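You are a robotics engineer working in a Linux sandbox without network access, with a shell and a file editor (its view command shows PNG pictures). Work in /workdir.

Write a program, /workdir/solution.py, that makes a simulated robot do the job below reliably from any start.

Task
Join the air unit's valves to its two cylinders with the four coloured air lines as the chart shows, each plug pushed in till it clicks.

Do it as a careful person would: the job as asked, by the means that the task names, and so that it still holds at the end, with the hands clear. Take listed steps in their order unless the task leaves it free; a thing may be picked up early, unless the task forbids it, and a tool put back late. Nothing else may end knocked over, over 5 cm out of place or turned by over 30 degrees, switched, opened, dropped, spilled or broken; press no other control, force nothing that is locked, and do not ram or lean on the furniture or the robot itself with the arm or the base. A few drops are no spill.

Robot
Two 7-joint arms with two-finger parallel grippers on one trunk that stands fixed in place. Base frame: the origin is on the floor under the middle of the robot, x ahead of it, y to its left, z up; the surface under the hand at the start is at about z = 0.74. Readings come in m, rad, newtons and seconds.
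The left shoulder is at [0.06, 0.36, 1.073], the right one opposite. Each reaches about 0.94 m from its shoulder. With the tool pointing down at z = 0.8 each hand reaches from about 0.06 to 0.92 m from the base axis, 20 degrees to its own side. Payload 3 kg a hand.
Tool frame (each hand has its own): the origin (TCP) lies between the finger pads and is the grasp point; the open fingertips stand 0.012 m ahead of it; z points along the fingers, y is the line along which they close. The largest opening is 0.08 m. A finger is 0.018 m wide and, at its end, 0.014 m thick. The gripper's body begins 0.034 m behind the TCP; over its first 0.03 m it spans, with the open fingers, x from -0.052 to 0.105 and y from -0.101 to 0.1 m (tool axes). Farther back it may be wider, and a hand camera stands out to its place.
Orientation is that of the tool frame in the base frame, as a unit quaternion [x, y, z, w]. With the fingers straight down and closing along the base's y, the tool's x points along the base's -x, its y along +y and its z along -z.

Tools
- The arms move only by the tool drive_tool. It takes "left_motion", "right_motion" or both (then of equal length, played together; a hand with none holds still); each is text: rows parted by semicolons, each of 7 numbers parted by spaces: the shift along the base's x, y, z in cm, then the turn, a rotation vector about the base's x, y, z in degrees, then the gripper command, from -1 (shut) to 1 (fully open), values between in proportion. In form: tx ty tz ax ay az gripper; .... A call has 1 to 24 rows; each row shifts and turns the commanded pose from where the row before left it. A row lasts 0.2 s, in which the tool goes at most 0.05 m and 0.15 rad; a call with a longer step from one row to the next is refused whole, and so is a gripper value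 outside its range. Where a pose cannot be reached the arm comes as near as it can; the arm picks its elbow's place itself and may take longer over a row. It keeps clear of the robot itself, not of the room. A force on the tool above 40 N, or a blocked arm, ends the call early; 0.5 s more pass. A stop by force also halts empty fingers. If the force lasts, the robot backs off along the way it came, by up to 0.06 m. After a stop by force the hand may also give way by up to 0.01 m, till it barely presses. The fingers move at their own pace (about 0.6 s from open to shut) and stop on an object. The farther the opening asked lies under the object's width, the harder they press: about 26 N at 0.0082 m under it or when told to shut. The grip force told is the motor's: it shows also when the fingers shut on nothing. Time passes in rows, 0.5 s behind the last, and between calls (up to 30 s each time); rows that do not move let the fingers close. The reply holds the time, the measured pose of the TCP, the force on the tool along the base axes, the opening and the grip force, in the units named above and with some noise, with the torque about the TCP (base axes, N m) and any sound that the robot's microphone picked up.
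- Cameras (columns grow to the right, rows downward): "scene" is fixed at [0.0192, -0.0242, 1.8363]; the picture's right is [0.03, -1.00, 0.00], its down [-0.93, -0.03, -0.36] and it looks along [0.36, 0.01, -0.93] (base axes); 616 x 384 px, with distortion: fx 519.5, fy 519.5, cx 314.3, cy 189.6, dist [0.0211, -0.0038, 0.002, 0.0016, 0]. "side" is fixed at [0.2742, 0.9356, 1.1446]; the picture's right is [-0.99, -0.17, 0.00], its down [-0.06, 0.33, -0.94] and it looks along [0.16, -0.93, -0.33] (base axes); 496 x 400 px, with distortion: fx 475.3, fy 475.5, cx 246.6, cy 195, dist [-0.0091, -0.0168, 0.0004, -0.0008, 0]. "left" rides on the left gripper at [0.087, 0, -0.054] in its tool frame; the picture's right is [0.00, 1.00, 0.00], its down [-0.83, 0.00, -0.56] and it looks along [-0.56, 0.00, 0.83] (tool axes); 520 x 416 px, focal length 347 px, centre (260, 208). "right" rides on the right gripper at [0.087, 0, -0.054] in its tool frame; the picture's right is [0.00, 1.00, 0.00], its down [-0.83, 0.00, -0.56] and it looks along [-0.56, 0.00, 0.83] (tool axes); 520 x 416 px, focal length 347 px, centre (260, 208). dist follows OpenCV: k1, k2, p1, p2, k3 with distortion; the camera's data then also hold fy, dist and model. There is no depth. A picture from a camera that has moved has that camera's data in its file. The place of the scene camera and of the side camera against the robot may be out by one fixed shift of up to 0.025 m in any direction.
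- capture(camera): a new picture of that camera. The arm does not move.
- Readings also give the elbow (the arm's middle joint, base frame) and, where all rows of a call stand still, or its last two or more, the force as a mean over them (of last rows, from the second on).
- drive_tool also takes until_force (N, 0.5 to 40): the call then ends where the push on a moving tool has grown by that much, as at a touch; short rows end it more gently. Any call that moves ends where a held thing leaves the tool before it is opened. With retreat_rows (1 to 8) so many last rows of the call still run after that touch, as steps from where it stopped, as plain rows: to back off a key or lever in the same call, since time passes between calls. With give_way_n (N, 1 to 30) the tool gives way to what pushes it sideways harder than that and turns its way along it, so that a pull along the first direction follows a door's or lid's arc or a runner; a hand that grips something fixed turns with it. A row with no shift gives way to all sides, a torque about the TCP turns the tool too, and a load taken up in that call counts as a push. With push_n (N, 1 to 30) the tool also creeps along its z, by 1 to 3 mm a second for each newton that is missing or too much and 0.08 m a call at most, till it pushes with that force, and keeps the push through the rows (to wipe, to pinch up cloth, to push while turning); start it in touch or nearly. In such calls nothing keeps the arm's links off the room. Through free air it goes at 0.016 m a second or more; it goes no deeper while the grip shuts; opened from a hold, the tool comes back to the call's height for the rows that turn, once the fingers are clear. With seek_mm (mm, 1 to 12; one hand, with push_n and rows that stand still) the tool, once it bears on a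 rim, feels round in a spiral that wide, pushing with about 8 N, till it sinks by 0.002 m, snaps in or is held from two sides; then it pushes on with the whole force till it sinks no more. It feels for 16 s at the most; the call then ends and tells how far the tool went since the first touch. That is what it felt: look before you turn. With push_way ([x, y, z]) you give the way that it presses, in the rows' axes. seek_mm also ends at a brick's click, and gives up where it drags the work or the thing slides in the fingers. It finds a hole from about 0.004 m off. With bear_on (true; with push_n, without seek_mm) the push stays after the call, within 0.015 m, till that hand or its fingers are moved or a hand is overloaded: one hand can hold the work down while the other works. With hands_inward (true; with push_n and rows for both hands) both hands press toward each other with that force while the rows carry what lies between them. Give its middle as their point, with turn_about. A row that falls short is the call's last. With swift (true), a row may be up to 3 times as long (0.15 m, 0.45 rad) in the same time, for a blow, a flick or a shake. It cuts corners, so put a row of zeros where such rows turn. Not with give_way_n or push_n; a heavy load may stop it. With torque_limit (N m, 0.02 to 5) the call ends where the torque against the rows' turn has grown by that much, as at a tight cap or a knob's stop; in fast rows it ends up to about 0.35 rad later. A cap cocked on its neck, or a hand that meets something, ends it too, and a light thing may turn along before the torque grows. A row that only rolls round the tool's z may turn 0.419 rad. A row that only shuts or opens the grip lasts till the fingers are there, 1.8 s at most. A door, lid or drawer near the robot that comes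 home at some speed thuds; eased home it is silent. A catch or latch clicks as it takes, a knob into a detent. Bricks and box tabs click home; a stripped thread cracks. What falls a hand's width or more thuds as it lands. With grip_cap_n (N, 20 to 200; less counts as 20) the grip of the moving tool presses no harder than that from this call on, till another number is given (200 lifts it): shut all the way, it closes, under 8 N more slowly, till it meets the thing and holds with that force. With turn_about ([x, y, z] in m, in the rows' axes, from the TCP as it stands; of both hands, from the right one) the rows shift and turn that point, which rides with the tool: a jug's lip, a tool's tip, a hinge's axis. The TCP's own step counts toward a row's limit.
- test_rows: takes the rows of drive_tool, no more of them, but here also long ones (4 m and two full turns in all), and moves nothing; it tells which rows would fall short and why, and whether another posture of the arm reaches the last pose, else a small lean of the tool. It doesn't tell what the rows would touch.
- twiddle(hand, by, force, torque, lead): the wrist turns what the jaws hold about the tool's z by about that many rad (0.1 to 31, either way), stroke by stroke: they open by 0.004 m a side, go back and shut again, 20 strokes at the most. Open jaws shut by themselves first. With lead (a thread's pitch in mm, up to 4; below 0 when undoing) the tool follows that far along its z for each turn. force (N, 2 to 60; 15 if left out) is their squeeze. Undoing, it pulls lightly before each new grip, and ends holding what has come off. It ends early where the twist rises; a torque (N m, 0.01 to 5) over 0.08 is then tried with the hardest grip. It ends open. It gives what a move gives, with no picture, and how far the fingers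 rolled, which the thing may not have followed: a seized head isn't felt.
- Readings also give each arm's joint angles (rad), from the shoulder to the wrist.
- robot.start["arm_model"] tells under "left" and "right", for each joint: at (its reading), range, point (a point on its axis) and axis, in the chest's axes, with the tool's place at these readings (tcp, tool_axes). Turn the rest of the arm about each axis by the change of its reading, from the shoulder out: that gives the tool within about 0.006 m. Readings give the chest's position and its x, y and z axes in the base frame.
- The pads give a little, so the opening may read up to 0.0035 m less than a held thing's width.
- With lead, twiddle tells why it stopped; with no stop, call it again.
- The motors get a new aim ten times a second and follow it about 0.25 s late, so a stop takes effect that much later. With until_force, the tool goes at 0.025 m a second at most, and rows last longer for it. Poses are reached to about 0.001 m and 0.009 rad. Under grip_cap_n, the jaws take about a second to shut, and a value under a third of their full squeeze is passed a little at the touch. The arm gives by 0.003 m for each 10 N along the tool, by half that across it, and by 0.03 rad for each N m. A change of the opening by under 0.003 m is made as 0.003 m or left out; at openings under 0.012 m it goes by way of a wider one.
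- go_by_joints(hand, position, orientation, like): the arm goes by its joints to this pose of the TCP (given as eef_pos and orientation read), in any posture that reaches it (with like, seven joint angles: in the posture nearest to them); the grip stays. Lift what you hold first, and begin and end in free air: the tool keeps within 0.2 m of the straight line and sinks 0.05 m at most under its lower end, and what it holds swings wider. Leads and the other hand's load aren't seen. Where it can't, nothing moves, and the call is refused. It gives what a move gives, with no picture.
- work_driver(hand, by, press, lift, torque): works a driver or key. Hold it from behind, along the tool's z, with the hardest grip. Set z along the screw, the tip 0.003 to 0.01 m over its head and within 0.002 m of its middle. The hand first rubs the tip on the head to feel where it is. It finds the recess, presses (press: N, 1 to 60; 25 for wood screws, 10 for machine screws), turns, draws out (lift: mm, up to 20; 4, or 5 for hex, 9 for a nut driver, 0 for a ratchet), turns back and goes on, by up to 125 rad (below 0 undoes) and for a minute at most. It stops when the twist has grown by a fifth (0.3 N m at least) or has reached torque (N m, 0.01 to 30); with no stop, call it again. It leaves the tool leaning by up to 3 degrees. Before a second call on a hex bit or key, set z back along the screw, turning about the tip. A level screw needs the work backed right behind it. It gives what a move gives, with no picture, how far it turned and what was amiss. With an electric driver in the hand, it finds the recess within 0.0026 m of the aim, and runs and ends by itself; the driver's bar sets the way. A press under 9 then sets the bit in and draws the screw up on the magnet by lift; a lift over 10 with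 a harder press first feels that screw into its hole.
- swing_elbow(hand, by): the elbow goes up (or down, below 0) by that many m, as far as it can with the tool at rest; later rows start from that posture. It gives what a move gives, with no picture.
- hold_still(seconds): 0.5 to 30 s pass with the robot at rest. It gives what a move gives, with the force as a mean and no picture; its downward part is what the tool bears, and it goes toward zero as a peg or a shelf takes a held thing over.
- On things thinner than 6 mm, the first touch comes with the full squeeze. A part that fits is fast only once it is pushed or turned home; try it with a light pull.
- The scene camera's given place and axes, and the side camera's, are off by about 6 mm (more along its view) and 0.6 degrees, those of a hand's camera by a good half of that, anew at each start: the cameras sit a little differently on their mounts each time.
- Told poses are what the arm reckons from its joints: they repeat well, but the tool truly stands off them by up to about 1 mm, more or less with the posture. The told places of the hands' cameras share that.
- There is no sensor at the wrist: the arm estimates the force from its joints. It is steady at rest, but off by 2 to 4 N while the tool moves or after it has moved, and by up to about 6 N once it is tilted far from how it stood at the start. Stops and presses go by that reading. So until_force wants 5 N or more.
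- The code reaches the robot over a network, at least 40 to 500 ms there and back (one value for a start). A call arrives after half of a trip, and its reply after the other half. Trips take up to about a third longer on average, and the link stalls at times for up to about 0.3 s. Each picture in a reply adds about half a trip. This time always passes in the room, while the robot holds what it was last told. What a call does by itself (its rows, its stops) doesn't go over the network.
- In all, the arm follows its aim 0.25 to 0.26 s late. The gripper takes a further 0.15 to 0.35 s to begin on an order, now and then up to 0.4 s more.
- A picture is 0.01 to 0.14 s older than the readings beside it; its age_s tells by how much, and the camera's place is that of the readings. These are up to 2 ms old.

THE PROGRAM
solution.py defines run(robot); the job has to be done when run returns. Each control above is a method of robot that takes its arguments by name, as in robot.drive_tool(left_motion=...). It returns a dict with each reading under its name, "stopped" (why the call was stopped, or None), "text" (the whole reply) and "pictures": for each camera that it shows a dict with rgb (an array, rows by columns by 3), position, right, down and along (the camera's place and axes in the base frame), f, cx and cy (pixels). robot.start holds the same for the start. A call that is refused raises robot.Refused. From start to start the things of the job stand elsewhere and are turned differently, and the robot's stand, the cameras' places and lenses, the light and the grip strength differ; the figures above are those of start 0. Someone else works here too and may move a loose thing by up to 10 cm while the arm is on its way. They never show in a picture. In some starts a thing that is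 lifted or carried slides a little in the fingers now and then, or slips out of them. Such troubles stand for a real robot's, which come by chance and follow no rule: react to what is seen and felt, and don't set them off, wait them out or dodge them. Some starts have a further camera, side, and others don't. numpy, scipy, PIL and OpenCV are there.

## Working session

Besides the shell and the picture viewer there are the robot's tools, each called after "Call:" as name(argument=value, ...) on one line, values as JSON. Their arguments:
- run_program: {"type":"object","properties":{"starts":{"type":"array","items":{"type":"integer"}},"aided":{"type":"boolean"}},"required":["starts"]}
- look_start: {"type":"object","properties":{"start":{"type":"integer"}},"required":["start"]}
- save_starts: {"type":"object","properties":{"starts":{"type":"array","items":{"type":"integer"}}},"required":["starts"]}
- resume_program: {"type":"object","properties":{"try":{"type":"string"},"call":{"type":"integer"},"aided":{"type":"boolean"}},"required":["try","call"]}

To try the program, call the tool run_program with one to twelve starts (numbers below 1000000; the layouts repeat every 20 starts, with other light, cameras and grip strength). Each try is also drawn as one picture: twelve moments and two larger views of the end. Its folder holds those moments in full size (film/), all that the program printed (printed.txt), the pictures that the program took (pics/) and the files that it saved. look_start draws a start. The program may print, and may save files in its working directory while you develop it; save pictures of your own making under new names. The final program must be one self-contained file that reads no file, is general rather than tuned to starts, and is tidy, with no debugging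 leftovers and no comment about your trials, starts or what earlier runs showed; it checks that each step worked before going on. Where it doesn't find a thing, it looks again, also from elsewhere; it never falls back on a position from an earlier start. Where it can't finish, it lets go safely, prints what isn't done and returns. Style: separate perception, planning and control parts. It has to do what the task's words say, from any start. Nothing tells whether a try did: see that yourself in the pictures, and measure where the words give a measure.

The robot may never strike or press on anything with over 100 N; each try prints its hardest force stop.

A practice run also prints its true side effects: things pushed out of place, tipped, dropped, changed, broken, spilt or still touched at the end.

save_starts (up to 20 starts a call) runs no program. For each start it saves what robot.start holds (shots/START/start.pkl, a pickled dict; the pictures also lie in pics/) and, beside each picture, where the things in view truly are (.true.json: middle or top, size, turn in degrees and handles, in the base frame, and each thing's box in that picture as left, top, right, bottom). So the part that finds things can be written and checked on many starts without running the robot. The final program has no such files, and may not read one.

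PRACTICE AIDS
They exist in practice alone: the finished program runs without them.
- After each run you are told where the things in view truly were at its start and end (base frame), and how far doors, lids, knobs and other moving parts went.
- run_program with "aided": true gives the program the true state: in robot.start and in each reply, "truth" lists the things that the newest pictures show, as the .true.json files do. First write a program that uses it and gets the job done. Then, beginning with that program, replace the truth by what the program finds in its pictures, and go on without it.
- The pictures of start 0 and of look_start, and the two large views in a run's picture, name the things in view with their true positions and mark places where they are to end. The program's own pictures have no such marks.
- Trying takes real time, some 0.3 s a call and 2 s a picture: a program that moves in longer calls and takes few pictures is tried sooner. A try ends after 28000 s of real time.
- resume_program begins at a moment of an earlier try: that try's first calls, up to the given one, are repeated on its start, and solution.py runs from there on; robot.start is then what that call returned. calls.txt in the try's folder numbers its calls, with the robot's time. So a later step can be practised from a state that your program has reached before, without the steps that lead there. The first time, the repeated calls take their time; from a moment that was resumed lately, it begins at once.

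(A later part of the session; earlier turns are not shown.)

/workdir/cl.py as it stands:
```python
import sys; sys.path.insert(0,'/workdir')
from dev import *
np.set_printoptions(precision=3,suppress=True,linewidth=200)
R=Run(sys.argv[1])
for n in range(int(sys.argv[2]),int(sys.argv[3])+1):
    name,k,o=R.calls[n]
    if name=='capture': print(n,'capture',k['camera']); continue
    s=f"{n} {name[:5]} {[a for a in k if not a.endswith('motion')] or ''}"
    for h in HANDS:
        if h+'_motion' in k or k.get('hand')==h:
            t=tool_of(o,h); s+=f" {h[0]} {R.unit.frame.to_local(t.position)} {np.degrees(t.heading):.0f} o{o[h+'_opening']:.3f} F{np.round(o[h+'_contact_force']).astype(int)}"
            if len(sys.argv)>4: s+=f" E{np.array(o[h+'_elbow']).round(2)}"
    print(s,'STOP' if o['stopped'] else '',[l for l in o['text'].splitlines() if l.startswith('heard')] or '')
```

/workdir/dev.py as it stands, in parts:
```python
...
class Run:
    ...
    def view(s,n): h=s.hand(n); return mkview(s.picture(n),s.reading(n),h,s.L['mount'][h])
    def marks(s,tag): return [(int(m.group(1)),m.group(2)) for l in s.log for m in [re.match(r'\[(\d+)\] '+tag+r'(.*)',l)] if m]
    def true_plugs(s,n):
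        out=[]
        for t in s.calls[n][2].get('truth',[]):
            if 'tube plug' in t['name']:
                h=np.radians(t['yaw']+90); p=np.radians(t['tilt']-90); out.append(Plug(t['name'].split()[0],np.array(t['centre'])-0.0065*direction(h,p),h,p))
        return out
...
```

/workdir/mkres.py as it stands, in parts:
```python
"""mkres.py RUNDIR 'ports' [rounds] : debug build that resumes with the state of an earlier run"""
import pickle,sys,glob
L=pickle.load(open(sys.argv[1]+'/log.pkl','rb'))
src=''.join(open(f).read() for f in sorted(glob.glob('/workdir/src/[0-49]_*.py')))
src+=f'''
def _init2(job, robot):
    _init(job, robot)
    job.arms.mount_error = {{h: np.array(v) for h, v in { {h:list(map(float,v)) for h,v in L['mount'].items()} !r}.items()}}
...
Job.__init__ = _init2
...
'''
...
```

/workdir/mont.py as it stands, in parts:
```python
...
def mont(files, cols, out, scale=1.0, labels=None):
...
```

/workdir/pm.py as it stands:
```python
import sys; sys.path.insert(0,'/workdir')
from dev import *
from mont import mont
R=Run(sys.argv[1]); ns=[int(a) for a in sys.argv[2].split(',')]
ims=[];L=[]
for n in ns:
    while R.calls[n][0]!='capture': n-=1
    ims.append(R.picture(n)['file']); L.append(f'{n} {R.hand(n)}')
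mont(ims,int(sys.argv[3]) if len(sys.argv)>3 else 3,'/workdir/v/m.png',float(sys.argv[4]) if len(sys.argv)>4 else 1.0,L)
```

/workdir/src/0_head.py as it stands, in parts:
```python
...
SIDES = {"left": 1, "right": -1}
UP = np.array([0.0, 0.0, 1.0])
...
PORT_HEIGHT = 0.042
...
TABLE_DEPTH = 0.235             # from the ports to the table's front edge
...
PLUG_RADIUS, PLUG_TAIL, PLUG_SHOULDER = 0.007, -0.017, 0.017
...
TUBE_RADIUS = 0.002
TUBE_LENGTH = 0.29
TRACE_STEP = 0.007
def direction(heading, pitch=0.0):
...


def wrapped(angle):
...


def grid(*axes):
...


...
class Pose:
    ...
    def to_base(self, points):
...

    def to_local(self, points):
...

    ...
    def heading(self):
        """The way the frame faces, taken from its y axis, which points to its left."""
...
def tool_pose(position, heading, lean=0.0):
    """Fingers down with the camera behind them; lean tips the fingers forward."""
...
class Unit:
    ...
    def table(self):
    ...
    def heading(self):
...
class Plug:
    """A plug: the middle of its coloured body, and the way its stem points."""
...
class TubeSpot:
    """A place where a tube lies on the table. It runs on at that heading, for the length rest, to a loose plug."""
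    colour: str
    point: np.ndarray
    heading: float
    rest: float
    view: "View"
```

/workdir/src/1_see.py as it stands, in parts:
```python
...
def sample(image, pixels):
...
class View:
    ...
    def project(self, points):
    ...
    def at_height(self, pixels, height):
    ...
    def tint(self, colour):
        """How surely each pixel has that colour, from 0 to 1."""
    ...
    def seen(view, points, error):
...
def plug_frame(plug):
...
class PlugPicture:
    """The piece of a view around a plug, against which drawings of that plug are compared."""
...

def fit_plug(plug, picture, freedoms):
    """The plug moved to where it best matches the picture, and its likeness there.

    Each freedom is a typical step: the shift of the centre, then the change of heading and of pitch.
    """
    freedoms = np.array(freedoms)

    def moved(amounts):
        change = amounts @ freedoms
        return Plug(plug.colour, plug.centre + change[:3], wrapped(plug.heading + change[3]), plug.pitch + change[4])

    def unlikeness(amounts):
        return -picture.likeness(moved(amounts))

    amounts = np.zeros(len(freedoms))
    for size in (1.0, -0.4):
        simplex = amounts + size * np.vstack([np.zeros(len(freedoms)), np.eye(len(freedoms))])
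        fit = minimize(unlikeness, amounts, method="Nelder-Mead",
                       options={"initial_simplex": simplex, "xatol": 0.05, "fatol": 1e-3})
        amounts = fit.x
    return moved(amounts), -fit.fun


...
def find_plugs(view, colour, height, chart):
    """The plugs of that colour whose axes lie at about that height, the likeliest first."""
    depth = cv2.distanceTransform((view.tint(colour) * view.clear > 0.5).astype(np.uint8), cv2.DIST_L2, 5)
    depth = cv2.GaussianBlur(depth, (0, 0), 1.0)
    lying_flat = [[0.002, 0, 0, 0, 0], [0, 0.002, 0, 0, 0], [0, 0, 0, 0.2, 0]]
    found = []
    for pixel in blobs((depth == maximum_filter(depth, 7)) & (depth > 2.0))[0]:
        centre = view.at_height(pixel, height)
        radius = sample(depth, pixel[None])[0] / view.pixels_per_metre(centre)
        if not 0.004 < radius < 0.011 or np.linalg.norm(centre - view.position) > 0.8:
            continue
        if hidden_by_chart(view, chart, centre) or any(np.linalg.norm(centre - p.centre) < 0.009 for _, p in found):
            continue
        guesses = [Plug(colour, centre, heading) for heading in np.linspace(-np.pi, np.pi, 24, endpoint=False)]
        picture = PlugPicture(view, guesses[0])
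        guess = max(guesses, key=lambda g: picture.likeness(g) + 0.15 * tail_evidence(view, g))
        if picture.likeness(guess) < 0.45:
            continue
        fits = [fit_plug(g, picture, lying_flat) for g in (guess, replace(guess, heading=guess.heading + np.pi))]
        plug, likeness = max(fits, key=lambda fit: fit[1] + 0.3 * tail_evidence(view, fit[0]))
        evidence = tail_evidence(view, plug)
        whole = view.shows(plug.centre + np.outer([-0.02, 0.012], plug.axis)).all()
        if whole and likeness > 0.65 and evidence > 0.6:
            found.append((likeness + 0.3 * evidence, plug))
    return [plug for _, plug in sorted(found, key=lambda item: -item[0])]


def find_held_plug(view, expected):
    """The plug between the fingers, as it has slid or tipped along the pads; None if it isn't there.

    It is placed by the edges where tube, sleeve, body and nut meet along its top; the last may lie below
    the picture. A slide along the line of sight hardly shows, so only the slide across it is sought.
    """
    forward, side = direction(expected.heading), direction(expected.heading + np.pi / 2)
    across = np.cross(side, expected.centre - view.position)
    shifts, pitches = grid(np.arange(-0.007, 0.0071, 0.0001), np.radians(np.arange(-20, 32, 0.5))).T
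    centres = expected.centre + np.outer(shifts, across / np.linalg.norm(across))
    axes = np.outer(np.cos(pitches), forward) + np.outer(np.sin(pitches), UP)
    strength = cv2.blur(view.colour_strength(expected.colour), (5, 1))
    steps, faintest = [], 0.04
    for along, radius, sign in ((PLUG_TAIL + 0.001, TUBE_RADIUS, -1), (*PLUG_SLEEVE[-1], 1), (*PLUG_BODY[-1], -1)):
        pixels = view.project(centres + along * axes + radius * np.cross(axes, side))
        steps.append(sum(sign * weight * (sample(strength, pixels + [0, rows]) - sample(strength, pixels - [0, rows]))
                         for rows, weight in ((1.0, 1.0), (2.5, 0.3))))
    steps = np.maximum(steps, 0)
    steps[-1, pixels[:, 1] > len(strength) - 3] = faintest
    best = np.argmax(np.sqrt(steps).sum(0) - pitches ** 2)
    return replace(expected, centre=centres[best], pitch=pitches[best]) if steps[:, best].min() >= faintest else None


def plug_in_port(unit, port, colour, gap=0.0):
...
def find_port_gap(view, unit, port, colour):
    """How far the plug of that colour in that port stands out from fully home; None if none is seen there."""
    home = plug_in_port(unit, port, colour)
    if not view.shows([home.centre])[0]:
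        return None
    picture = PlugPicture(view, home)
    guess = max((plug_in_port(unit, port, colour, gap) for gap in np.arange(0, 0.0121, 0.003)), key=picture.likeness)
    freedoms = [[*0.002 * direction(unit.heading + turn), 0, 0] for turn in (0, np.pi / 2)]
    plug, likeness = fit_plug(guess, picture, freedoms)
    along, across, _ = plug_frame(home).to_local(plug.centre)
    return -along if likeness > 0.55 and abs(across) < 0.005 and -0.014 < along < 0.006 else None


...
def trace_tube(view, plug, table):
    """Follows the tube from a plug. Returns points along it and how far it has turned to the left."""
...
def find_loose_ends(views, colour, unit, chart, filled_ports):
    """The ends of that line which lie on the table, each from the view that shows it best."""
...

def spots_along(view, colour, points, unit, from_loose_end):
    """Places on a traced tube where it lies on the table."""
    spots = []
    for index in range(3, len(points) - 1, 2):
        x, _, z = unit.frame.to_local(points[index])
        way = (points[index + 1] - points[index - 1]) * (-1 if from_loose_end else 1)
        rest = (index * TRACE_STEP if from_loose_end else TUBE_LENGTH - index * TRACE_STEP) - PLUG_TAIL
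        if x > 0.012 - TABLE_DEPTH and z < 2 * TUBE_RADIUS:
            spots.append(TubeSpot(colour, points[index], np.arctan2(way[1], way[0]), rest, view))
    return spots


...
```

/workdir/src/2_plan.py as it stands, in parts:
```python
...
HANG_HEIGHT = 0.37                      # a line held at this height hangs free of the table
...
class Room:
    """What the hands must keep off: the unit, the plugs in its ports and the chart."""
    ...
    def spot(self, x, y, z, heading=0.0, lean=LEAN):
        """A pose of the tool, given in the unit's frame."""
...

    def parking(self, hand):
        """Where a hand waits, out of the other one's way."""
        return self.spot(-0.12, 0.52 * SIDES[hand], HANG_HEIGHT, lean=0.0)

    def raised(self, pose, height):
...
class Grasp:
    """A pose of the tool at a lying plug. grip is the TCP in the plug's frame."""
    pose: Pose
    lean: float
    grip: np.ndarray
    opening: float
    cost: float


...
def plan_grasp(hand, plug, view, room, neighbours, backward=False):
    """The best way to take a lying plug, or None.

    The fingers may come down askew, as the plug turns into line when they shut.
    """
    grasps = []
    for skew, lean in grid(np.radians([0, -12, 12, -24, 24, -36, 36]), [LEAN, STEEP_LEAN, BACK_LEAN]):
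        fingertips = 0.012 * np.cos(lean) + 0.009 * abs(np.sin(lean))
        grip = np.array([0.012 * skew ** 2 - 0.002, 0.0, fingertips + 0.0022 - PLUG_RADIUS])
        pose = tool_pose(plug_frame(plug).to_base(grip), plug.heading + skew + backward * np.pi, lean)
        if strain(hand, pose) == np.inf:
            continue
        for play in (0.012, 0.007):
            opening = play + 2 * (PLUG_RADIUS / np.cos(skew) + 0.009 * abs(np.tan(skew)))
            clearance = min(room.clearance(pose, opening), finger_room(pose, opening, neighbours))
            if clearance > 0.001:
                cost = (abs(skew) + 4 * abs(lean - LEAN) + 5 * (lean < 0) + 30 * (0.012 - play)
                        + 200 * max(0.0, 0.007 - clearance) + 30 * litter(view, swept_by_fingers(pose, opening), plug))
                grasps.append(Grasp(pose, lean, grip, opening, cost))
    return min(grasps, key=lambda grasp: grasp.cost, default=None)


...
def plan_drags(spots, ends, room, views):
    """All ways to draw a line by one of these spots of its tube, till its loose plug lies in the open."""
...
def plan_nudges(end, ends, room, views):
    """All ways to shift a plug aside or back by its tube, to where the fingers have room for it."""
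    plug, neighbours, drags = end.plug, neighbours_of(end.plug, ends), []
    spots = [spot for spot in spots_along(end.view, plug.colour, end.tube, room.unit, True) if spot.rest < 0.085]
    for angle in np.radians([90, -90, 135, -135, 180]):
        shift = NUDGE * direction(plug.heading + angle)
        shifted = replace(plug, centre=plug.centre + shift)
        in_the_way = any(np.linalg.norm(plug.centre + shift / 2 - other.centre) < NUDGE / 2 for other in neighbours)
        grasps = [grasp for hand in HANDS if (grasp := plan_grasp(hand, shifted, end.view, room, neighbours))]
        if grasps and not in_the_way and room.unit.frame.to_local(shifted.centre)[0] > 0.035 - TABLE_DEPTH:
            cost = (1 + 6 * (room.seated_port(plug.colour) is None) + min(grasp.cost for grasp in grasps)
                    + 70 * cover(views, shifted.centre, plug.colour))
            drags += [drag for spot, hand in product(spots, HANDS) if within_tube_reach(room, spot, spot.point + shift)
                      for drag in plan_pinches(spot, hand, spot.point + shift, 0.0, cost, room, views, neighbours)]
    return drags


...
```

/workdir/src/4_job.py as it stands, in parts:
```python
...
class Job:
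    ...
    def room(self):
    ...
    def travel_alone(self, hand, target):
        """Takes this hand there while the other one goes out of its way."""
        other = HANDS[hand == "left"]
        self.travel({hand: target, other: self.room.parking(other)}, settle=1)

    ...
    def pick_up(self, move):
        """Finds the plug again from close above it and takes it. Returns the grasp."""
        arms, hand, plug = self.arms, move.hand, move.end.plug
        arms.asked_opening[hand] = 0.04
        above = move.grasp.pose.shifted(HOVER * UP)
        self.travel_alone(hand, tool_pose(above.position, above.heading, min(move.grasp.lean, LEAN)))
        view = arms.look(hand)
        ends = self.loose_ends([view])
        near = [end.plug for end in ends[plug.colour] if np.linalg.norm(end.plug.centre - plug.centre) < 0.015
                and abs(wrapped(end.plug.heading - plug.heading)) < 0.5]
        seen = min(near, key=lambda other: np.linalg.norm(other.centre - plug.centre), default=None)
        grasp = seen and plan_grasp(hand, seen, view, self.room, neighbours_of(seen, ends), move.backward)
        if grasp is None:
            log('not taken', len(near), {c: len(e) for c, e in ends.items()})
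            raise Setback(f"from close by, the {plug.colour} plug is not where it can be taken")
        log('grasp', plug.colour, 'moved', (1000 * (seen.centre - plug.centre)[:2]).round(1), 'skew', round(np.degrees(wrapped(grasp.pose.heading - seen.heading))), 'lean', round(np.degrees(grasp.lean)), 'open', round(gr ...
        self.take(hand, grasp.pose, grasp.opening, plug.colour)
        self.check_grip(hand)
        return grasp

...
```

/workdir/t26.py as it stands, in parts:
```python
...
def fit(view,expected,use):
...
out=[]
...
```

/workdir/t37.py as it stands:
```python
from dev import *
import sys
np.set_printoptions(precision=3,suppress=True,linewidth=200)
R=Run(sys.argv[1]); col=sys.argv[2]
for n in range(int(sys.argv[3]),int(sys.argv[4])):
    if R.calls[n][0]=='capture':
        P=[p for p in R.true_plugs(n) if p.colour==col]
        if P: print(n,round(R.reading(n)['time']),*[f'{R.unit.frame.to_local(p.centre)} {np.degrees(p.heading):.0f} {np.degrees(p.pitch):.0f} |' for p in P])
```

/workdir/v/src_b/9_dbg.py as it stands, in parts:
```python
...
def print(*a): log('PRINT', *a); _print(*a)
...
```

```bash
cd /workdir; python3 - <<'E'
import re
def sub(f,a,b):
    s=open(f).read(); assert s.count(a)==1,(f,a,s.count(a)); open(f,'w').write(s.replace(a,b))
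sub('src/1_see.py','''    lying_flat = [[0.002, 0, 0, 0, 0], [0, 0.002, 0, 0, 0], [0, 0, 0, 0.2, 0]]
''','')
sub('src/1_see.py','fit_plug(g, picture, lying_flat)','fit_plug(g, picture)')
sub('src/1_see.py','''def fit_plug(plug, picture, freedoms):
    """The plug moved to where it best matches the picture, and its likeness there.

    Each freedom is a typical step: the shift of the centre, then the change of heading and of pitch.
    """''','''def fit_plug(plug, picture, freedoms=((0.002, 0, 0, 0), (0, 0.002, 0, 0), (0, 0, 0, 0.2))):
    """The plug moved to where it best matches the picture, and its likeness there.

    Each freedom is a typical step: the shift of the centre, then the change of heading.
    """''')
sub('src/1_see.py','''        return Plug(plug.colour, plug.centre + change[:3], wrapped(plug.heading + change[3]), plug.pitch + change[4])''',
'''        return replace(plug, centre=plug.centre + change[:3], heading=wrapped(plug.heading + change[3]))''')
sub('src/1_see.py','''[[*0.002 * direction(unit.heading + turn), 0, 0] for turn''','''[[*0.002 * direction(unit.heading + turn), 0] for turn''')
sub('src/1_see.py','''def find_held_plug(view, expected):''','''def refine_pitch(view, plug):
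    """A lying plug in a close view, tipped onto its nut if its tube holds the tail up."""
    picture, fits = PlugPicture(view, plug), []
    for pitch in np.radians([-8, -14, -20]):
        centre = view.at_height(view.project(plug.centre), plug.centre[2] - PLUG_SHOULDER * np.sin(pitch))
        fits.append(fit_plug(replace(plug, centre=centre, pitch=pitch), picture))
    tipped, likeness = max(fits, key=lambda fit: fit[1])
    return tipped if likeness > picture.likeness(plug) + 0.01 else plug


def find_held_plug(view, expected):''')
sub('src/2_plan.py','''        pose = tool_pose(plug_frame(plug).to_base(grip), plug.heading + skew + backward * np.pi, lean)
''','''        turn = skew + backward * np.pi
        pose = tool_pose(plug_frame(plug).to_base(grip), plug.heading + turn, lean + plug.pitch * np.cos(turn))
''')
sub('src/2_plan.py','''    """A pose of the tool at a lying plug. grip is the TCP in the plug's frame."""''','''    """A pose of the tool at a lying plug. lean and grip, the TCP, are given against that plug."""''')
sub('src/4_job.py','''        grasp = seen and plan_grasp(''','''        seen = seen and refine_pitch(view, seen)
        grasp = seen and plan_grasp(''')
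sub('src/4_job.py',"""'skew', round(""","""'pitch', round(np.degrees(seen.pitch)), 'skew', round(""")
E
cat > t42.py <<'E'
from dev import *
import pickle
from multiprocessing import Pool
def one(d):
    R=Run(d); out=[]
    for n,t in R.marks('grasp'):
        if R.calls[n][0]!='capture': continue
        col=t.split()[0]; V=R.view(n)
        P=find_plugs(V,col,R.unit.table+PLUG_RADIUS,R.chart)
        T=[q for q in R.true_plugs(n) if q.colour==col]
        if not P or not T: continue
        p=min(P,key=lambda p:np.linalg.norm((p.centre-V.tool.position)[:2])); q=min(T,key=lambda q:np.linalg.norm(q.centre-p.centre))
        out.append((round(np.degrees(refine_pitch(V,p).pitch)),round(np.degrees(q.pitch))))
    return out
if __name__=='__main__':
    with Pool(2) as p: O=sum(p.map(one,sorted(glob.glob('/workdir/runs/04[234]_start*')),1),[])
    for e in (0,-8,-14,-20): print(e,sorted(Counter(t for a,t in O if a==e).items()))
E
python3 t42.py; grep -n -E "PRINT|ends|moves|spot|pinch" runs/044_start432/log.txt | tail -22 | cut -c1-220
```

```text
0 [(-8, 1), (-7, 2), (-4, 1), (-3, 47), (-2, 2), (-1, 8), (0, 363), (1, 9), (2, 5), (3, 2), (4, 3), (7, 3), (8, 1)]
-8 [(-13, 1), (-12, 1), (-9, 2), (-7, 1), (-5, 1)]
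-14 [(-18, 2), (-13, 1), (-12, 1)]
-20 [(-28, 2), (-23, 5), (-22, 1), (-21, 3), (-20, 5), (-19, 2), (-18, 3)]
99:[271] moves [('green', 'right', False, 5, 0.7), ('green', 'left', False, 5, 2.3), ('green', 'right', False, None, 9.6), ('yellow', 'left', True, None, 10.0)]
110:[294] ends {'yellow': [(0.138, 0.288, 23), (0.156, 0.247, 23)]}
111:[294] moves [('yellow', 'left', False, 4, 5.4), ('yellow', 'right', False, 4, 5.4), ('yellow', 'left', False, 4, 5.8), ('yellow', 'right', False, 4, 5.8)]
116:[303] PRINT Setback: the left hand ended 0.514 m short (stopped in row 9 (left hand): the held thing left the tool; the commanded pose is now the measured one)
123:[316] ends {'yellow': [(0.027, 0.23, 32)]}
124:[319] ends {'yellow': [(0.027, 0.23, 32)]}
125:[322] ends {'yellow': [(0.026, 0.232, 28)]}
126:[325] ends {'yellow': [(0.026, 0.232, 28)]}
127:[325] moves [('yellow', 'left', 5, 15.3)]
128:[329] spot yellow [0.124 0.221 0.002] [0.127 0.207 0.026]
129:[329] PRINT Setback: from close by, the yellow tube is not where it can be pinched
136:[338] ends {'yellow': [(0.026, 0.23, 28)]}
137:[341] ends {'yellow': [(0.026, 0.23, 28)]}
138:[344] ends {'yellow': [(0.026, 0.232, 31)]}
139:[347] ends {'yellow': [(0.026, 0.232, 31)]}
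140:[347] moves []
141:[351] ends {'yellow': [(0.027, 0.23, 32)]}
142:[354] ends {'yellow': [(0.027, 0.23, 32)]}
143:[357] ends {'yellow': [(0.026, 0.232, 27)]}
144:[360] ends {'yellow': [(0.026, 0.232, 27)]}
145:[360] moves []
146:[362] PRINT Not done: the yellow plug is not in 2A; the yellow plug is not in LIFT IN
```

```bash
cd /workdir; python3 pm.py 044_start432 315,318,321,324,327,329 3 1.0; python3 t37.py 044_start432 yellow 290 362 | cut -c1-140 | tail -12; python3 cl.py 044_start432 296 304 | cut -c1-200
```

```text
343 768 [0.231 0.143 0.008] -46 -3 | [0.037 0.235 0.018] 204 -12 |
344 768 [0.231 0.143 0.008] -46 -3 | [0.037 0.235 0.018] 204 -12 |
346 772 [0.231 0.143 0.008] -46 -3 | [0.037 0.235 0.018] 204 -12 |
347 772 [0.231 0.143 0.008] -46 -3 | [0.037 0.235 0.018] 204 -12 |
349 779 [0.231 0.143 0.008] -46 -3 | [0.037 0.235 0.018] 204 -12 |
350 779 [0.231 0.143 0.008] -46 -3 | [0.037 0.235 0.018] 204 -12 |
353 784 [0.231 0.143 0.008] -46 -3 | [0.037 0.235 0.018] 204 -12 |
354 784 [0.231 0.143 0.008] -46 -3 | [0.037 0.235 0.018] 204 -12 |
356 788 [0.231 0.143 0.008] -46 -3 | [0.037 0.235 0.018] 204 -12 |
357 788 [0.231 0.143 0.008] -46 -3 | [0.037 0.235 0.018] 204 -12 |
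359 792 [0.231 0.143 0.008] -46 -3 | [0.037 0.235 0.018] 204 -12 |
360 792 [0.231 0.143 0.008] -46 -3 | [0.037 0.235 0.018] 204 -12 |
296 capture left
297 drive  l [0.142 0.287 0.04 ] 47 o0.030 F[1 1 0]  
298 drive ['until_force'] l [0.142 0.288 0.019] 47 o0.030 F[1 1 2]  
299 drive ['until_force'] l [0.141 0.287 0.014] 47 o0.030 F[1 2 2]  
300 drive  l [0.142 0.288 0.015] 47 o0.013 F[1 1 1]  
301 drive  l [0.06  0.31  0.294] 0 o0.013 F[1 1 0]  
302 drive  l [0.06  0.31  0.344] 0 o0.013 F[ 0  1 -4]  
303 drive  l [-0.061  0.263  0.372] 0 o0.000 F[0 2 1] STOP ['heard: thud']
304 drive  l [-0.06   0.263  0.371] 0 o0.024 F[1 1 0]  
```

View /workdir/v/m.png

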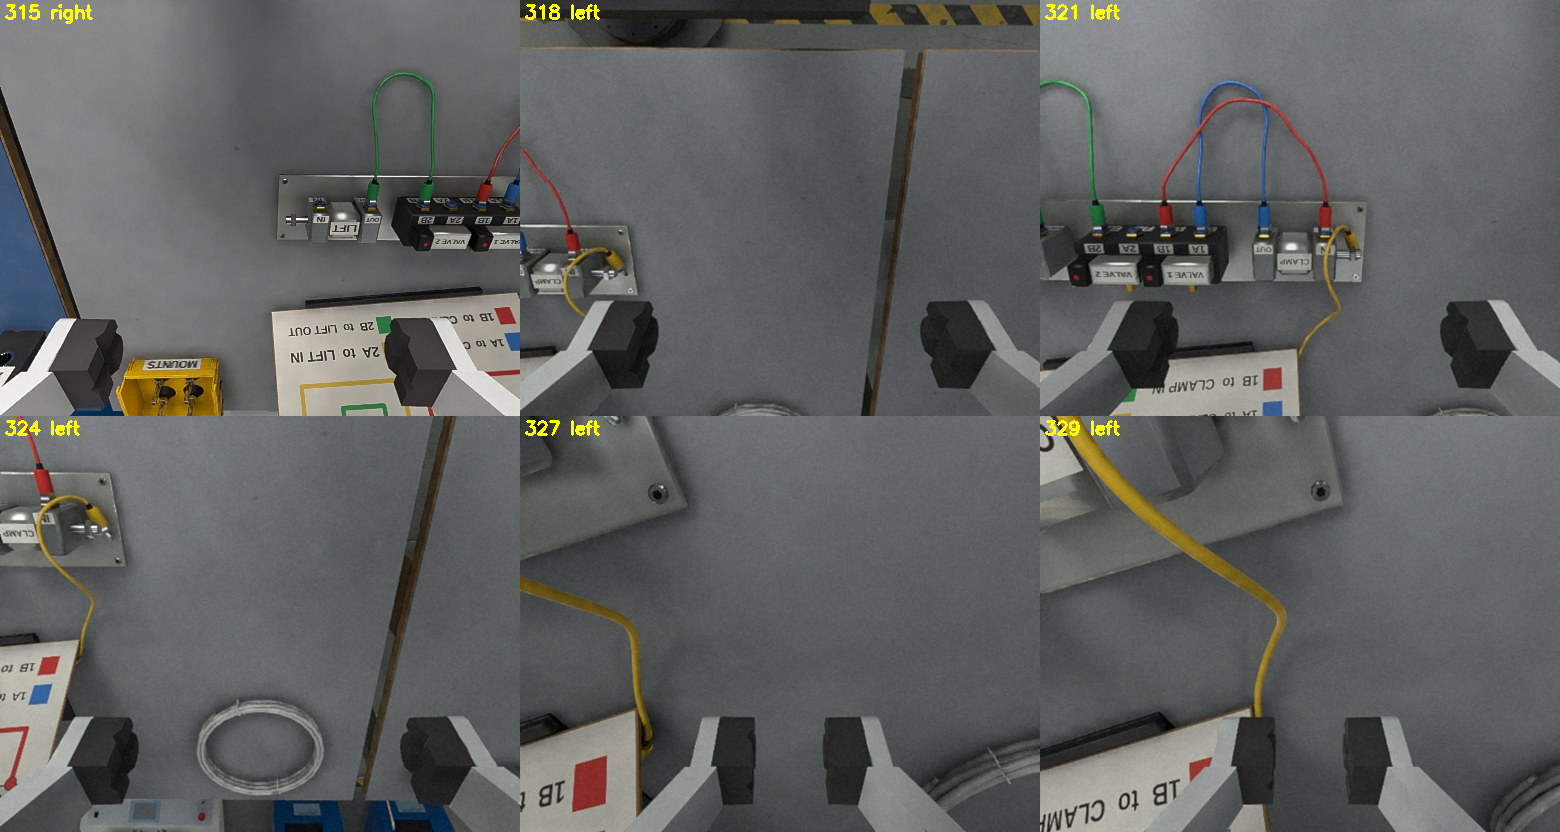

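```bash
cd /workdir; cat t35.py | head -30; python3 - <<'E'
def sub(f,a,b):
    s=open(f).read(); assert s.count(a)==1,(f,a,s.count(a)); open(f,'w').write(s.replace(a,b))
s=open('src/1_see.py').read()
i=s.index('def spots_along(')
s=s[:i]+'''def tube_evidence(views, colour, points, blur):
    """For each view, how surely it shows a tube of that colour at each of these points."""
    return np.array([sample(cv2.GaussianBlur(view.tint(colour) * view.clear, (0, 0), blur), view.project(points))
                     for view in views])


def spots_along(views, view, colour, points, unit, from_loose_end):
    """Places on a tube that was traced in that view, each at the height where the other views show it too."""
    spots, heights = [], np.arange(0, 0.1, 0.002)
    for index in range(3, len(points) - 1, 2):
        x, _, z = unit.frame.to_local(points[index])
        if x > 0.012 - TABLE_DEPTH and z < 2 * TUBE_RADIUS:
            way = (points[index + 1] - points[index - 1]) * (-1 if from_loose_end else 1)
            rest = (index * TRACE_STEP if from_loose_end else TUBE_LENGTH - index * TRACE_STEP) - PLUG_TAIL
            sight = view.at_height(view.project(points[index]), points[index][2] + heights[:, None])
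            point = sight[np.argmax(tube_evidence(views, colour, sight, 1.5).sum(0) - 3 * heights)]
            spots.append(TubeSpot(colour, point, np.arctan2(way[1], way[0]), rest, view))
    return spots


def find_tube_spots(views, colour, unit, chart, filled_ports, ends):
    """Places on that line's tube, followed from its loose ends and from its seated plug."""
    spots = [spot for end in ends for spot in spots_along(views, end.view, colour, end.tube, unit, True)]
    for port in filled_ports.intersection(chart.lines[colour]):
        traces = [(view, trace_tube(view, plug_in_port(unit, port, colour), unit.table)[0]) for view in views]
        view, points = max(traces, key=lambda trace: len(trace[1]))
        spots += spots_along(views, view, colour, points, unit, False)
    return spots


def refine_tube_spot(spot, views):
    """That spot as two close views from side by side show it; None if they show no tube there."""
    offsets = grid(np.arange(-0.03, 0.0301, 0.001), np.arange(-0.02, PORT_HEIGHT, 0.001))
    points = spot.point + offsets @ [direction(spot.heading + np.pi / 2), UP]
    tints = tube_evidence(views, spot.colour, points, 3).min(0)
    best = np.argmax(tints - 6 * np.linalg.norm(offsets, axis=1))
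    return replace(spot, point=points[best]) if tints[best] > 0.3 else None
'''
open('src/1_see.py','w').write(s)
sub('src/2_plan.py','''    spots = [spot for spot in spots_along(end.view, plug.colour, end.tube, room.unit, True) if spot.rest < 0.085]
''','''    spots = [spot for spot in spots_along(views, end.view, plug.colour, end.tube, room.unit, True) if spot.rest < 0.085]
''')
sub('src/0_head.py','''"""A place where a tube lies on the table. It runs on''','''"""A place on a tube. The tube runs on''')
E
cat > t43.py <<'E'
from t35 import *
import time
np.set_printoptions(precision=3,suppress=True,linewidth=200)
R=Run('044_start432'); V=[R.view(n) for n in range(314,326) if R.calls[n][0]=='capture']; print(len(V))
filled={0,1,2,3,5,6}; room=Room(R.unit,R.chart,filled); L=R.unit.frame.to_local
ends={'yellow':find_loose_ends(V,'yellow',R.unit,R.chart,filled)}
t=time.time(); S=find_tube_spots(V,'yellow',R.unit,R.chart,filled,ends['yellow']); print(time.time()-t)
for s in S: print(L(s.point),round(np.degrees(s.heading)),round(s.rest,3))
D=plan_drags(S,ends,room,V)+[d for e in ends['yellow'] for d in plan_nudges(e,ends,room,V)]; print(time.time()-t)
for d in sorted(D,key=lambda d:d.cost)[:12]: print(d.key,round(d.cost,1),L(d.start.position),round(np.degrees(d.start.heading)),L(d.end.position),round(np.degrees(d.end.heading)))
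E
python3 t43.py
```

```text
from dev import *
import sys
from multiprocessing import Pool
def lookouts(R,n):
    E=[m for m,_ in R.marks('ends') if m<n]; last=[E[-1]]
    for m in E[-2::-1]:
        if last[-1]-m<=5: last.append(m)
        else: break
    out=[]
    for m in last[::-1]:
        while R.calls[m][0]!='capture': m-=1
        out+=[R.view(m-1),R.view(m)]
    return out
def one(d):
    R=Run(d); G=R.marks('grasp'); out=[]
    for (n,t),(nn,_) in zip(G,G[1:]+[(10**6,'')]):
        col=t.split()[0]; h=R.hand(n); dn=[m for m,_ in R.marks('down') if m>n][0]; p=tool_of(R.calls[dn][2],h).position.copy(); p[2]=R.unit.table+0.007
        V=lookouts(R,n); others=[c for c in HUES if c!=col]
        o=overhang(V,p,others); o2=overhang(V+[R.view(n)],p,others)
        ev=[re.sub(r'.*(clinging|STOP|FORCED|met|apart|slid).*',r'\1',l) for l in R.log if n<int(l[1:l.index(']')])<min(nn,n+22) and re.search('clinging|STOP|FORCED|met |apart|slid',l)]
        if o>0.005 or 'clinging' in ev: out.append(f"{d[-3:]} {n} {col} {R.unit.frame.to_local(p)[:2].round(3)} views {len(V)} {o:.3f} {o2:.3f} {ev}")
    return out,len(G)
if __name__=='__main__':
    with Pool(4) as P: res=P.map(one,sorted(glob.glob(sys.argv[1])))
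    for o,_ in res: print(*o,sep='\n') if o else 0
    print(sum(n for _,n in res))
8
0.10718965530395508
[0.001 0.204 0.038] 156 0.038
[0.006 0.2   0.056] 174 0.052
[0.012 0.197 0.068] 176 0.066
[0.022 0.196 0.072] 178 0.08
[0.033 0.196 0.074] -174 0.094
[0.043 0.198 0.076] -166 0.108
[0.055 0.201 0.074] -156 0.122
[0.067 0.207 0.072] -154 0.136
[0.082 0.213 0.064] -166 0.15
[0.11  0.213 0.04 ] 142 0.164
[0.129 0.204 0.024] 124 0.178
[0.145 0.195 0.014] 134 0.192
[0.158 0.186 0.01 ] 144 0.206
[0.17  0.179 0.01 ] 154 0.22
[0.184 0.173 0.008] 156 0.234
[0.196 0.167 0.008] 164 0.248
2.270434617996216
('yellow', 'left', 4) 11.4 [0.043 0.198 0.08 ] 14 [-0.147  0.14   0.016] -101
('yellow', 'left', 4) 11.6 [0.055 0.201 0.078] 24 [-0.136  0.14   0.016] -94
('yellow', 'right', 4) 11.8 [0.043 0.198 0.08 ] -166 [-0.147  0.14   0.016] 79
('yellow', 'left', 5) 11.9 [0.067 0.207 0.076] 26 [-0.13   0.14   0.016] -90
('yellow', 'right', 4) 12.0 [0.055 0.201 0.078] -156 [-0.136  0.14   0.016] 86
('yellow', 'left', 5) 12.2 [0.082 0.213 0.068] 14 [-0.13   0.14   0.016] -90
('yellow', 'right', 5) 12.2 [0.067 0.207 0.076] -154 [-0.13   0.14   0.016] 90
('yellow', 'right', 5) 12.6 [0.082 0.213 0.068] -166 [-0.13   0.14   0.016] 90
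('yellow', 'left', 3) 13.2 [0.022 0.196 0.076] -32 [-0.164  0.154  0.016] -145
('yellow', 'right', 3) 13.6 [0.022 0.196 0.076] 148 [-0.164  0.154  0.016] 35
('yellow', 'left', 5) 13.8 [0.11  0.213 0.044] -8 [-0.13   0.14   0.016] -60
('yellow', 'left', 4) 13.8 [0.055 0.201 0.078] -6 [-0.136  0.14   0.016] -124
```

```bash
cd /workdir; python3 - <<'E'
def sub(f,a,b):
    s=open(f).read(); assert s.count(a)==1,(f,a,s.count(a)); open(f,'w').write(s.replace(a,b))
sub('src/2_plan.py','''    def parking(self, hand):
        """Where a hand waits, out of the other one's way."""
        return self.spot(-0.12, 0.52 * SIDES[hand], HANG_HEIGHT, lean=0.0)
''','''    def parking(self, hand, work=None):
        """Where a hand waits: farther out if the other one reaches over to work at that pose."""
        reach = SIDES[hand] * self.unit.frame.to_local(work.position)[1] if work else 0.0
        return self.spot(-0.12, max(0.52, reach + 0.31) * SIDES[hand], HANG_HEIGHT, lean=0.0)
''')
sub('src/4_job.py','other: self.room.parking(other)}','other: self.room.parking(other, target)}')
E
python3 - <<'E'
import glob,sys
sys.path.insert(0,'/workdir')
from mont import mont
F=[]
for s in range(20):
    F+=sorted(glob.glob(f'/workdir/shots/{s}/pics/*scene*.png'))[:1]
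print(len(F)); mont(F,4,'/workdir/v/m.png',0.62,[f.split('/')[3] for f in F])
E
```

```text
20
```

View /workdir/v/m.png

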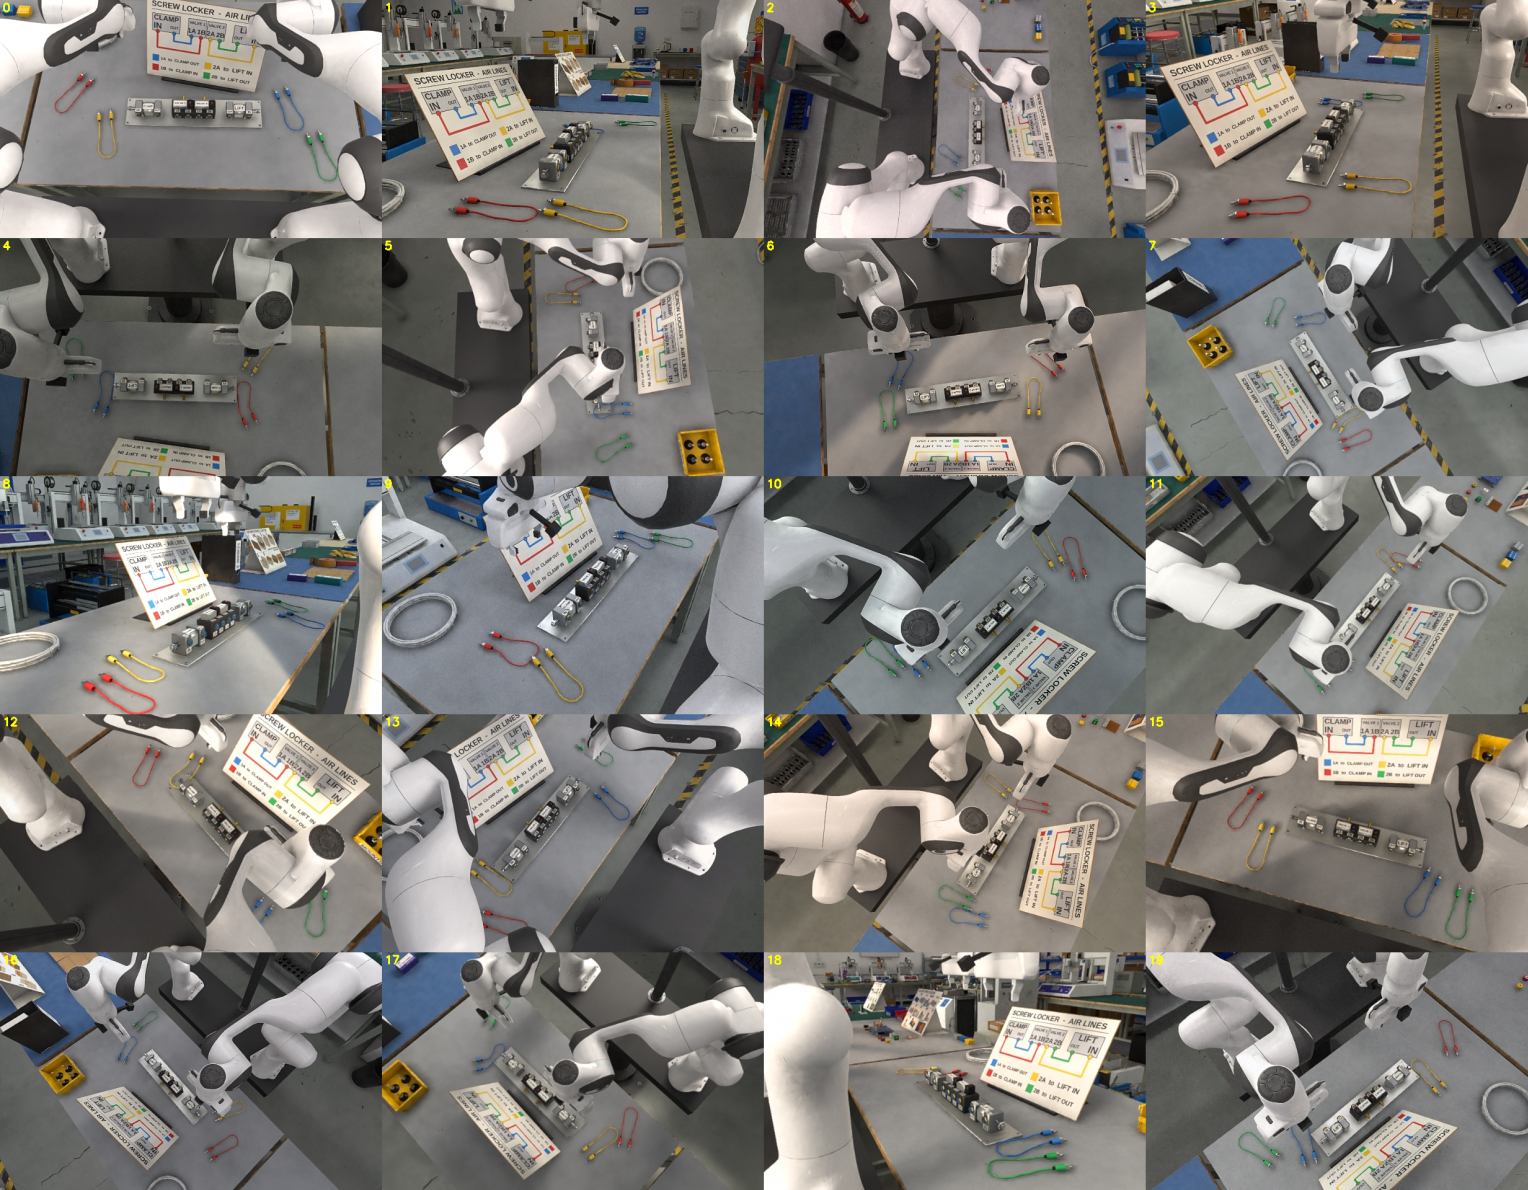

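```bash
cd /workdir; python3 mkres.py runs/044_start432 0,1,2,3,5,6 12; python3 cl.py 044_start432 304 315 | cut -c1-160; python3 cl.py 044_start431 400 412 | cut -c1-160;  python3 cl.py 044_start425 155 172 | cut -c1-200; grep -E "gap" runs/044_start431/log.txt | awk -F'[][]' '$2<412' | tail -6;  grep -E "gap|moves" runs/044_start425/log.txt | awk -F'[][]' '$2<172' | tail -8 | cut -c1-200
```

```text
304 drive  l [-0.06   0.263  0.371] 0 o0.024 F[1 1 0]  
305 drive ['until_force'] l [-0.06   0.263  0.371] 0 o0.024 F[1 1 0]  
306 drive  l [-0.06   0.263  0.371] 0 o0.080 F[1 1 0]  
307 drive ['until_force'] l [-0.06   0.263  0.371] 0 o0.080 F[1 2 0]  
308 drive  r [-0.12 -0.52  0.37] 0 o0.080 F[1 1 1]  
309 drive  l [-0.12  0.52  0.37] 0 o0.080 F[0 0 0]  
310 drive  l [-0.01   0.15   0.191] 0 o0.080 F[1 2 0] r [-0.01  -0.151  0.19 ] 0 o0.080 F[0 1 0]  
311 capture left
312 capture right
313 drive  l [-0.14   0.28   0.389] 0 o0.080 F[0 0 0] r [-0.14  -0.28   0.389] 0 o0.080 F[1 1 0]  
314 capture left
315 capture right
400 drive  l [-0.055  0.019  0.076] 0 o0.014 F[-1  0 -1]  
401 capture left
402 drive ['until_force'] l [-0.162  0.006  0.066] -0 o0.014 F[-1  0  0]  
403 drive ['until_force'] l [-0.161  0.006  0.039] -0 o0.014 F[-1  0 -1]  
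404 drive ['until_force'] l [-0.16   0.006  0.017] 0 o0.014 F[0 0 0]  
405 drive  l [-0.16   0.006  0.017] 0 o0.024 F[0 0 0]  
406 drive ['until_force'] l [-0.161  0.006  0.09 ] 0 o0.024 F[-1 -2 -2]  
407 drive  l [-0.161  0.006  0.09 ] 0 o0.080 F[-1 -1 -1]  
408 drive ['until_force'] l [-0.16   0.006  0.21 ] 0 o0.080 F[-1  1 -1]  
409 drive ['until_force'] l [-0.16   0.006  0.331] 0 o0.080 F[0 0 0]  
410 drive ['until_force'] l [-0.16   0.006  0.371] 0 o0.080 F[ 0  0 -1]  
411 drive  r [-0.12 -0.52  0.37] 0 o0.080 F[ 2 -2 -1]  
412 drive  l [-0.12   0.52   0.369] -0 o0.080 F[-1  0  0]  
155 drive ['until_force'] r [-0.017  0.196  0.369] 0 o0.080 F[0 0 0]  
156 drive  r [-0.011  0.196  0.15 ] 0 o0.080 F[1 0 0]  
157 capture right
158 drive  r [-0.141 -0.28   0.391] -0 o0.080 F[-1  0  0]  
159 drive  l [-0.14   0.281  0.39 ] 0 o0.080 F[0 0 0]  
160 capture left
161 capture right
162 drive  r [-0.121 -0.52   0.37 ] 0 o0.080 F[-1  2  0]  
163 drive  l [-0.093 -0.34   0.104] -81 o0.040 F[-1  0  0]  
164 capture left
165 drive  l [-0.093 -0.34   0.04 ] -82 o0.026 F[-1  1  0]  
166 drive ['until_force'] l [-0.093 -0.341  0.019] -82 o0.026 F[ 0 -1  1]  
167 drive ['until_force'] l [-0.093 -0.34   0.016] -83 o0.026 F[0 0 1]  
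168 drive  l [-0.093 -0.34   0.016] -83 o0.013 F[0 0 1]  
169 drive  l [-0.095 -0.34   0.29 ] -1 o0.013 F[ -4   3 -10]  
170 drive  l [-0.093 -0.333  0.32 ] 0 o0.013 F[0 1 0] STOP 
171 drive ['until_force'] l [-0.111 -0.28   0.215] -0 o0.013 F[-1  0 -1]  
172 drive ['until_force'] l [-0.127 -0.224  0.112] -0 o0.013 F[-1  0  0]  
[354] gap 2 [0.8]
[354] gap 5 [0.3]
[354] gap 6 [0.6]
[389] gap 0 [-0.1]
[389] gap 1 [0.2]
[389] gap 2 [0.4]
[111] moves [('red', 'left', False, 3, 3.9), ('red', 'left', False, 3, 4.3), ('red', 'left', False, 3, 4.9), ('green', 'left', False, 6, 4.9)]
[134] gap 1 [-0.4]
[134] gap 2 [0.]
[134] gap 3 [0.1]
[137] moves [('red', 'right', False, 0, 1.3), ('green', 'left', False, 5, 4.3), ('green', 'left', False, 5, 4.8), ('green', 'left', False, 5, 5.3)]
[157] gap 0 [-0.8]
[157] gap 1 [-1.1]
[161] moves [('green', 'left', False, 6, 4.9), ('green', 'left', False, 5, 4.3), ('green', 'left', False, 6, 5.3), ('green', 'left', False, 5, 4.8)]
```

Call:
resume_program(try="044_start432", call=312, aided=true)

```text
start 432: the program ran to its end; ended at 1009 s after 117 calls; force stops 0; side effects: none; picture: runs/045_start432/film.png
truly, at the start (base frame, m): blue air line middle [0.301, -0.396, 0.743]; blue tube plug middle [0.391, -0.36, 0.747], turned -81.0 degrees; blue tube plug middle [0.398, -0.403, 0.747], turned -81.0 degrees; red air line middle [0.397, 0.307, 0.743]; red tube plug middle [0.473, 0.369, 0.747], turned -64.0 degrees; red tube plug middle [0.492, 0.33, 0.747], turned -64.0 degrees; yellow air line middle [0.507, 0.186, 0.747]; yellow tube plug middle [0.589, 0.231, 0.747], turned -67.0 degrees; yellow tube plug middle [0.607, 0.19, 0.747], turned -67.0 degrees; green air line middle [0.501, -0.528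, 0.743]; green tube plug middle [0.564, -0.454, 0.747], turned -54.0 degrees; green tube plug middle [0.59, -0.489, 0.747], turned -54.0 degrees; air line chart middle [0.728, -0.097, 0.875], turned -84.0 degrees; levelling foot middle [0.858, -0.471, 0.775], turned -87.0 degrees; levelling foot middle [0.861, -0.531, 0.775], turned -87.0 degrees; spare mount bin middle [0.89, -0.5, 0.775], turned -88.0 degrees
truly, at the end (base frame, m): blue air line middle [0.341, 0.032, 0.76]; blue tube plug middle [0.432, 0.068, 0.782], turned -90.0 degrees; blue tube plug middle [0.431, -0.003, 0.782], turned -90.0 degrees; red air line middle [0.348, 0.048, 0.766]; red tube plug middle [0.432, 0.136, 0.782], turned -90.0 degrees; red tube plug middle [0.431, -0.041, 0.782], turned -90.0 degrees; yellow air line middle [0.35, -0.157, 0.77]; yellow tube plug middle [0.431, -0.256, 0.782], turned 91.0 degrees; yellow tube plug middle [0.431, -0.079, 0.782], turned 89.0 degrees; green air line middle [0.341, -0.157, 0.76]; green tube plug middle [0.431, -0.117, 0.782], turned -90.0 degrees; green tube plug middle [0.431, -0.188, 0.782], turned -90.0 degrees
Setback: the yellow plug has slid between the fingers
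All four lines are joined as the chart shows.
```

```bash
cd /workdir; cut -c1-200 runs/045_start432/log.txt; python3 mkres.py runs/044_start431 0,1,2,5,6 10
```

```text
[4] ends {'yellow': [(0.027, 0.23, 32)]}
[7] ends {'yellow': [(0.027, 0.23, 32)]}
[10] ends {'yellow': [(0.026, 0.232, 27)]}
[13] ends {'yellow': [(0.026, 0.232, 27)]}
[13] moves [('yellow', 'left', 3, 11.2), ('yellow', 'left', 4, 11.4), ('yellow', 'right', 3, 11.5), ('yellow', 'left', 4, 11.6)]
[17] spot yellow [0.034 0.195 0.072] [0.034 0.195 0.072]
[21] down False [0.4 0.2 0.4]
[22] pinch yellow [0.034 0.195 0.076] 3 [-0.158  0.139  0.016] -108 rest 0.094 opening 0.0027
[37] ends {'yellow': [(-0.123, 0.196, -26), (-0.082, 0.249, 99)]}
[37] moves [('yellow', 'right', False, 7, 6.0), ('yellow', 'right', False, 7, 6.4), ('yellow', 'right', False, 4, 6.8), ('yellow', 'right', False, 7, 7.0)]
[40] grasp yellow moved [ 3.5 -0.2] pitch 0 skew 0 lean 6 open 0.026 cost 0.29 clear 0.0055 room 0.0337 cover 0.0
[43] down False [0.1 0.5 0.3]
[50] held (array([ 0.8, -0. ,  2.1]), -2.0)
[52] touch [-14.6   0.1   0.4] 0 True
[53]     heard: snap
[53] pushed 22 [-2.5  0.9 -1.1] 1
[61] gap 5 []
[61] gap 6 [1.8]
[61] gap 7 [1.6]
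[65] ends {'yellow': [(-0.209, -0.028, 146)]}
[65] moves [('yellow', 'right', False, 4, 0.7), ('yellow', 'left', False, 4, 1.0), ('yellow', 'right', True, None, 9.5), ('yellow', 'right', False, None, 9.5)]
[67] grasp yellow moved [-0.3  3.8] pitch 0 skew 0 lean 6 open 0.026 cost 0.0 clear 0.0654 room inf cover 0.0
[70] down False [ 0.  -0.1 -0.1]
[74] held (array([1.4, 0. , 0.4]), 8.5)
[74] PRINT Setback: the yellow plug has slid between the fingers
[88] gap 0 [0.5]
[88] gap 1 [0.8]
[88] gap 2 [1.4]
[88] gap 3 [1.8]
[88] gap 5 [0.7]
[88] gap 6 [1.2]
[88] gap 7 [1.2]
[92] ends {'yellow': [(-0.125, 0.004, 53)]}
[92] moves [('yellow', 'left', False, 4, 1.4), ('yellow', 'right', False, 4, 1.2), ('yellow', 'left', False, None, 10.3), ('yellow', 'right', False, None, 10.0)]
[94] grasp yellow moved [ 2.3 -0.3] pitch 0 skew -24 lean 6 open 0.035 cost 0.42 clear 0.0184 room inf cover 0.0
[97] down False [ 0.3 -0.7 -0.6]
[100] held (array([-0.3,  0. , -0.9]), 2.0)
[102] touch [-11.   -0.5   0.1] 0 True
[103]     heard: snap
[103] pushed 22 [-1.1 -0.5 -0.2] 1
[111] gap 2 [1.1]
[111] gap 3 [1.3]
[111] gap 4 [1.9]
[111] gap 5 [1.9]
[111] gap 6 [2.3]
[115] gap 0 [0.5]
[115] gap 1 [0.7]
[115] gap 2 [1.4]
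[115] gap 3 [1.8]
[115] gap 4 [0.7]
[115] gap 5 [0.6]
[115] gap 6 [1.2]
[115] gap 7 [1.2]
[117] PRINT All four lines are joined as the chart shows.
```

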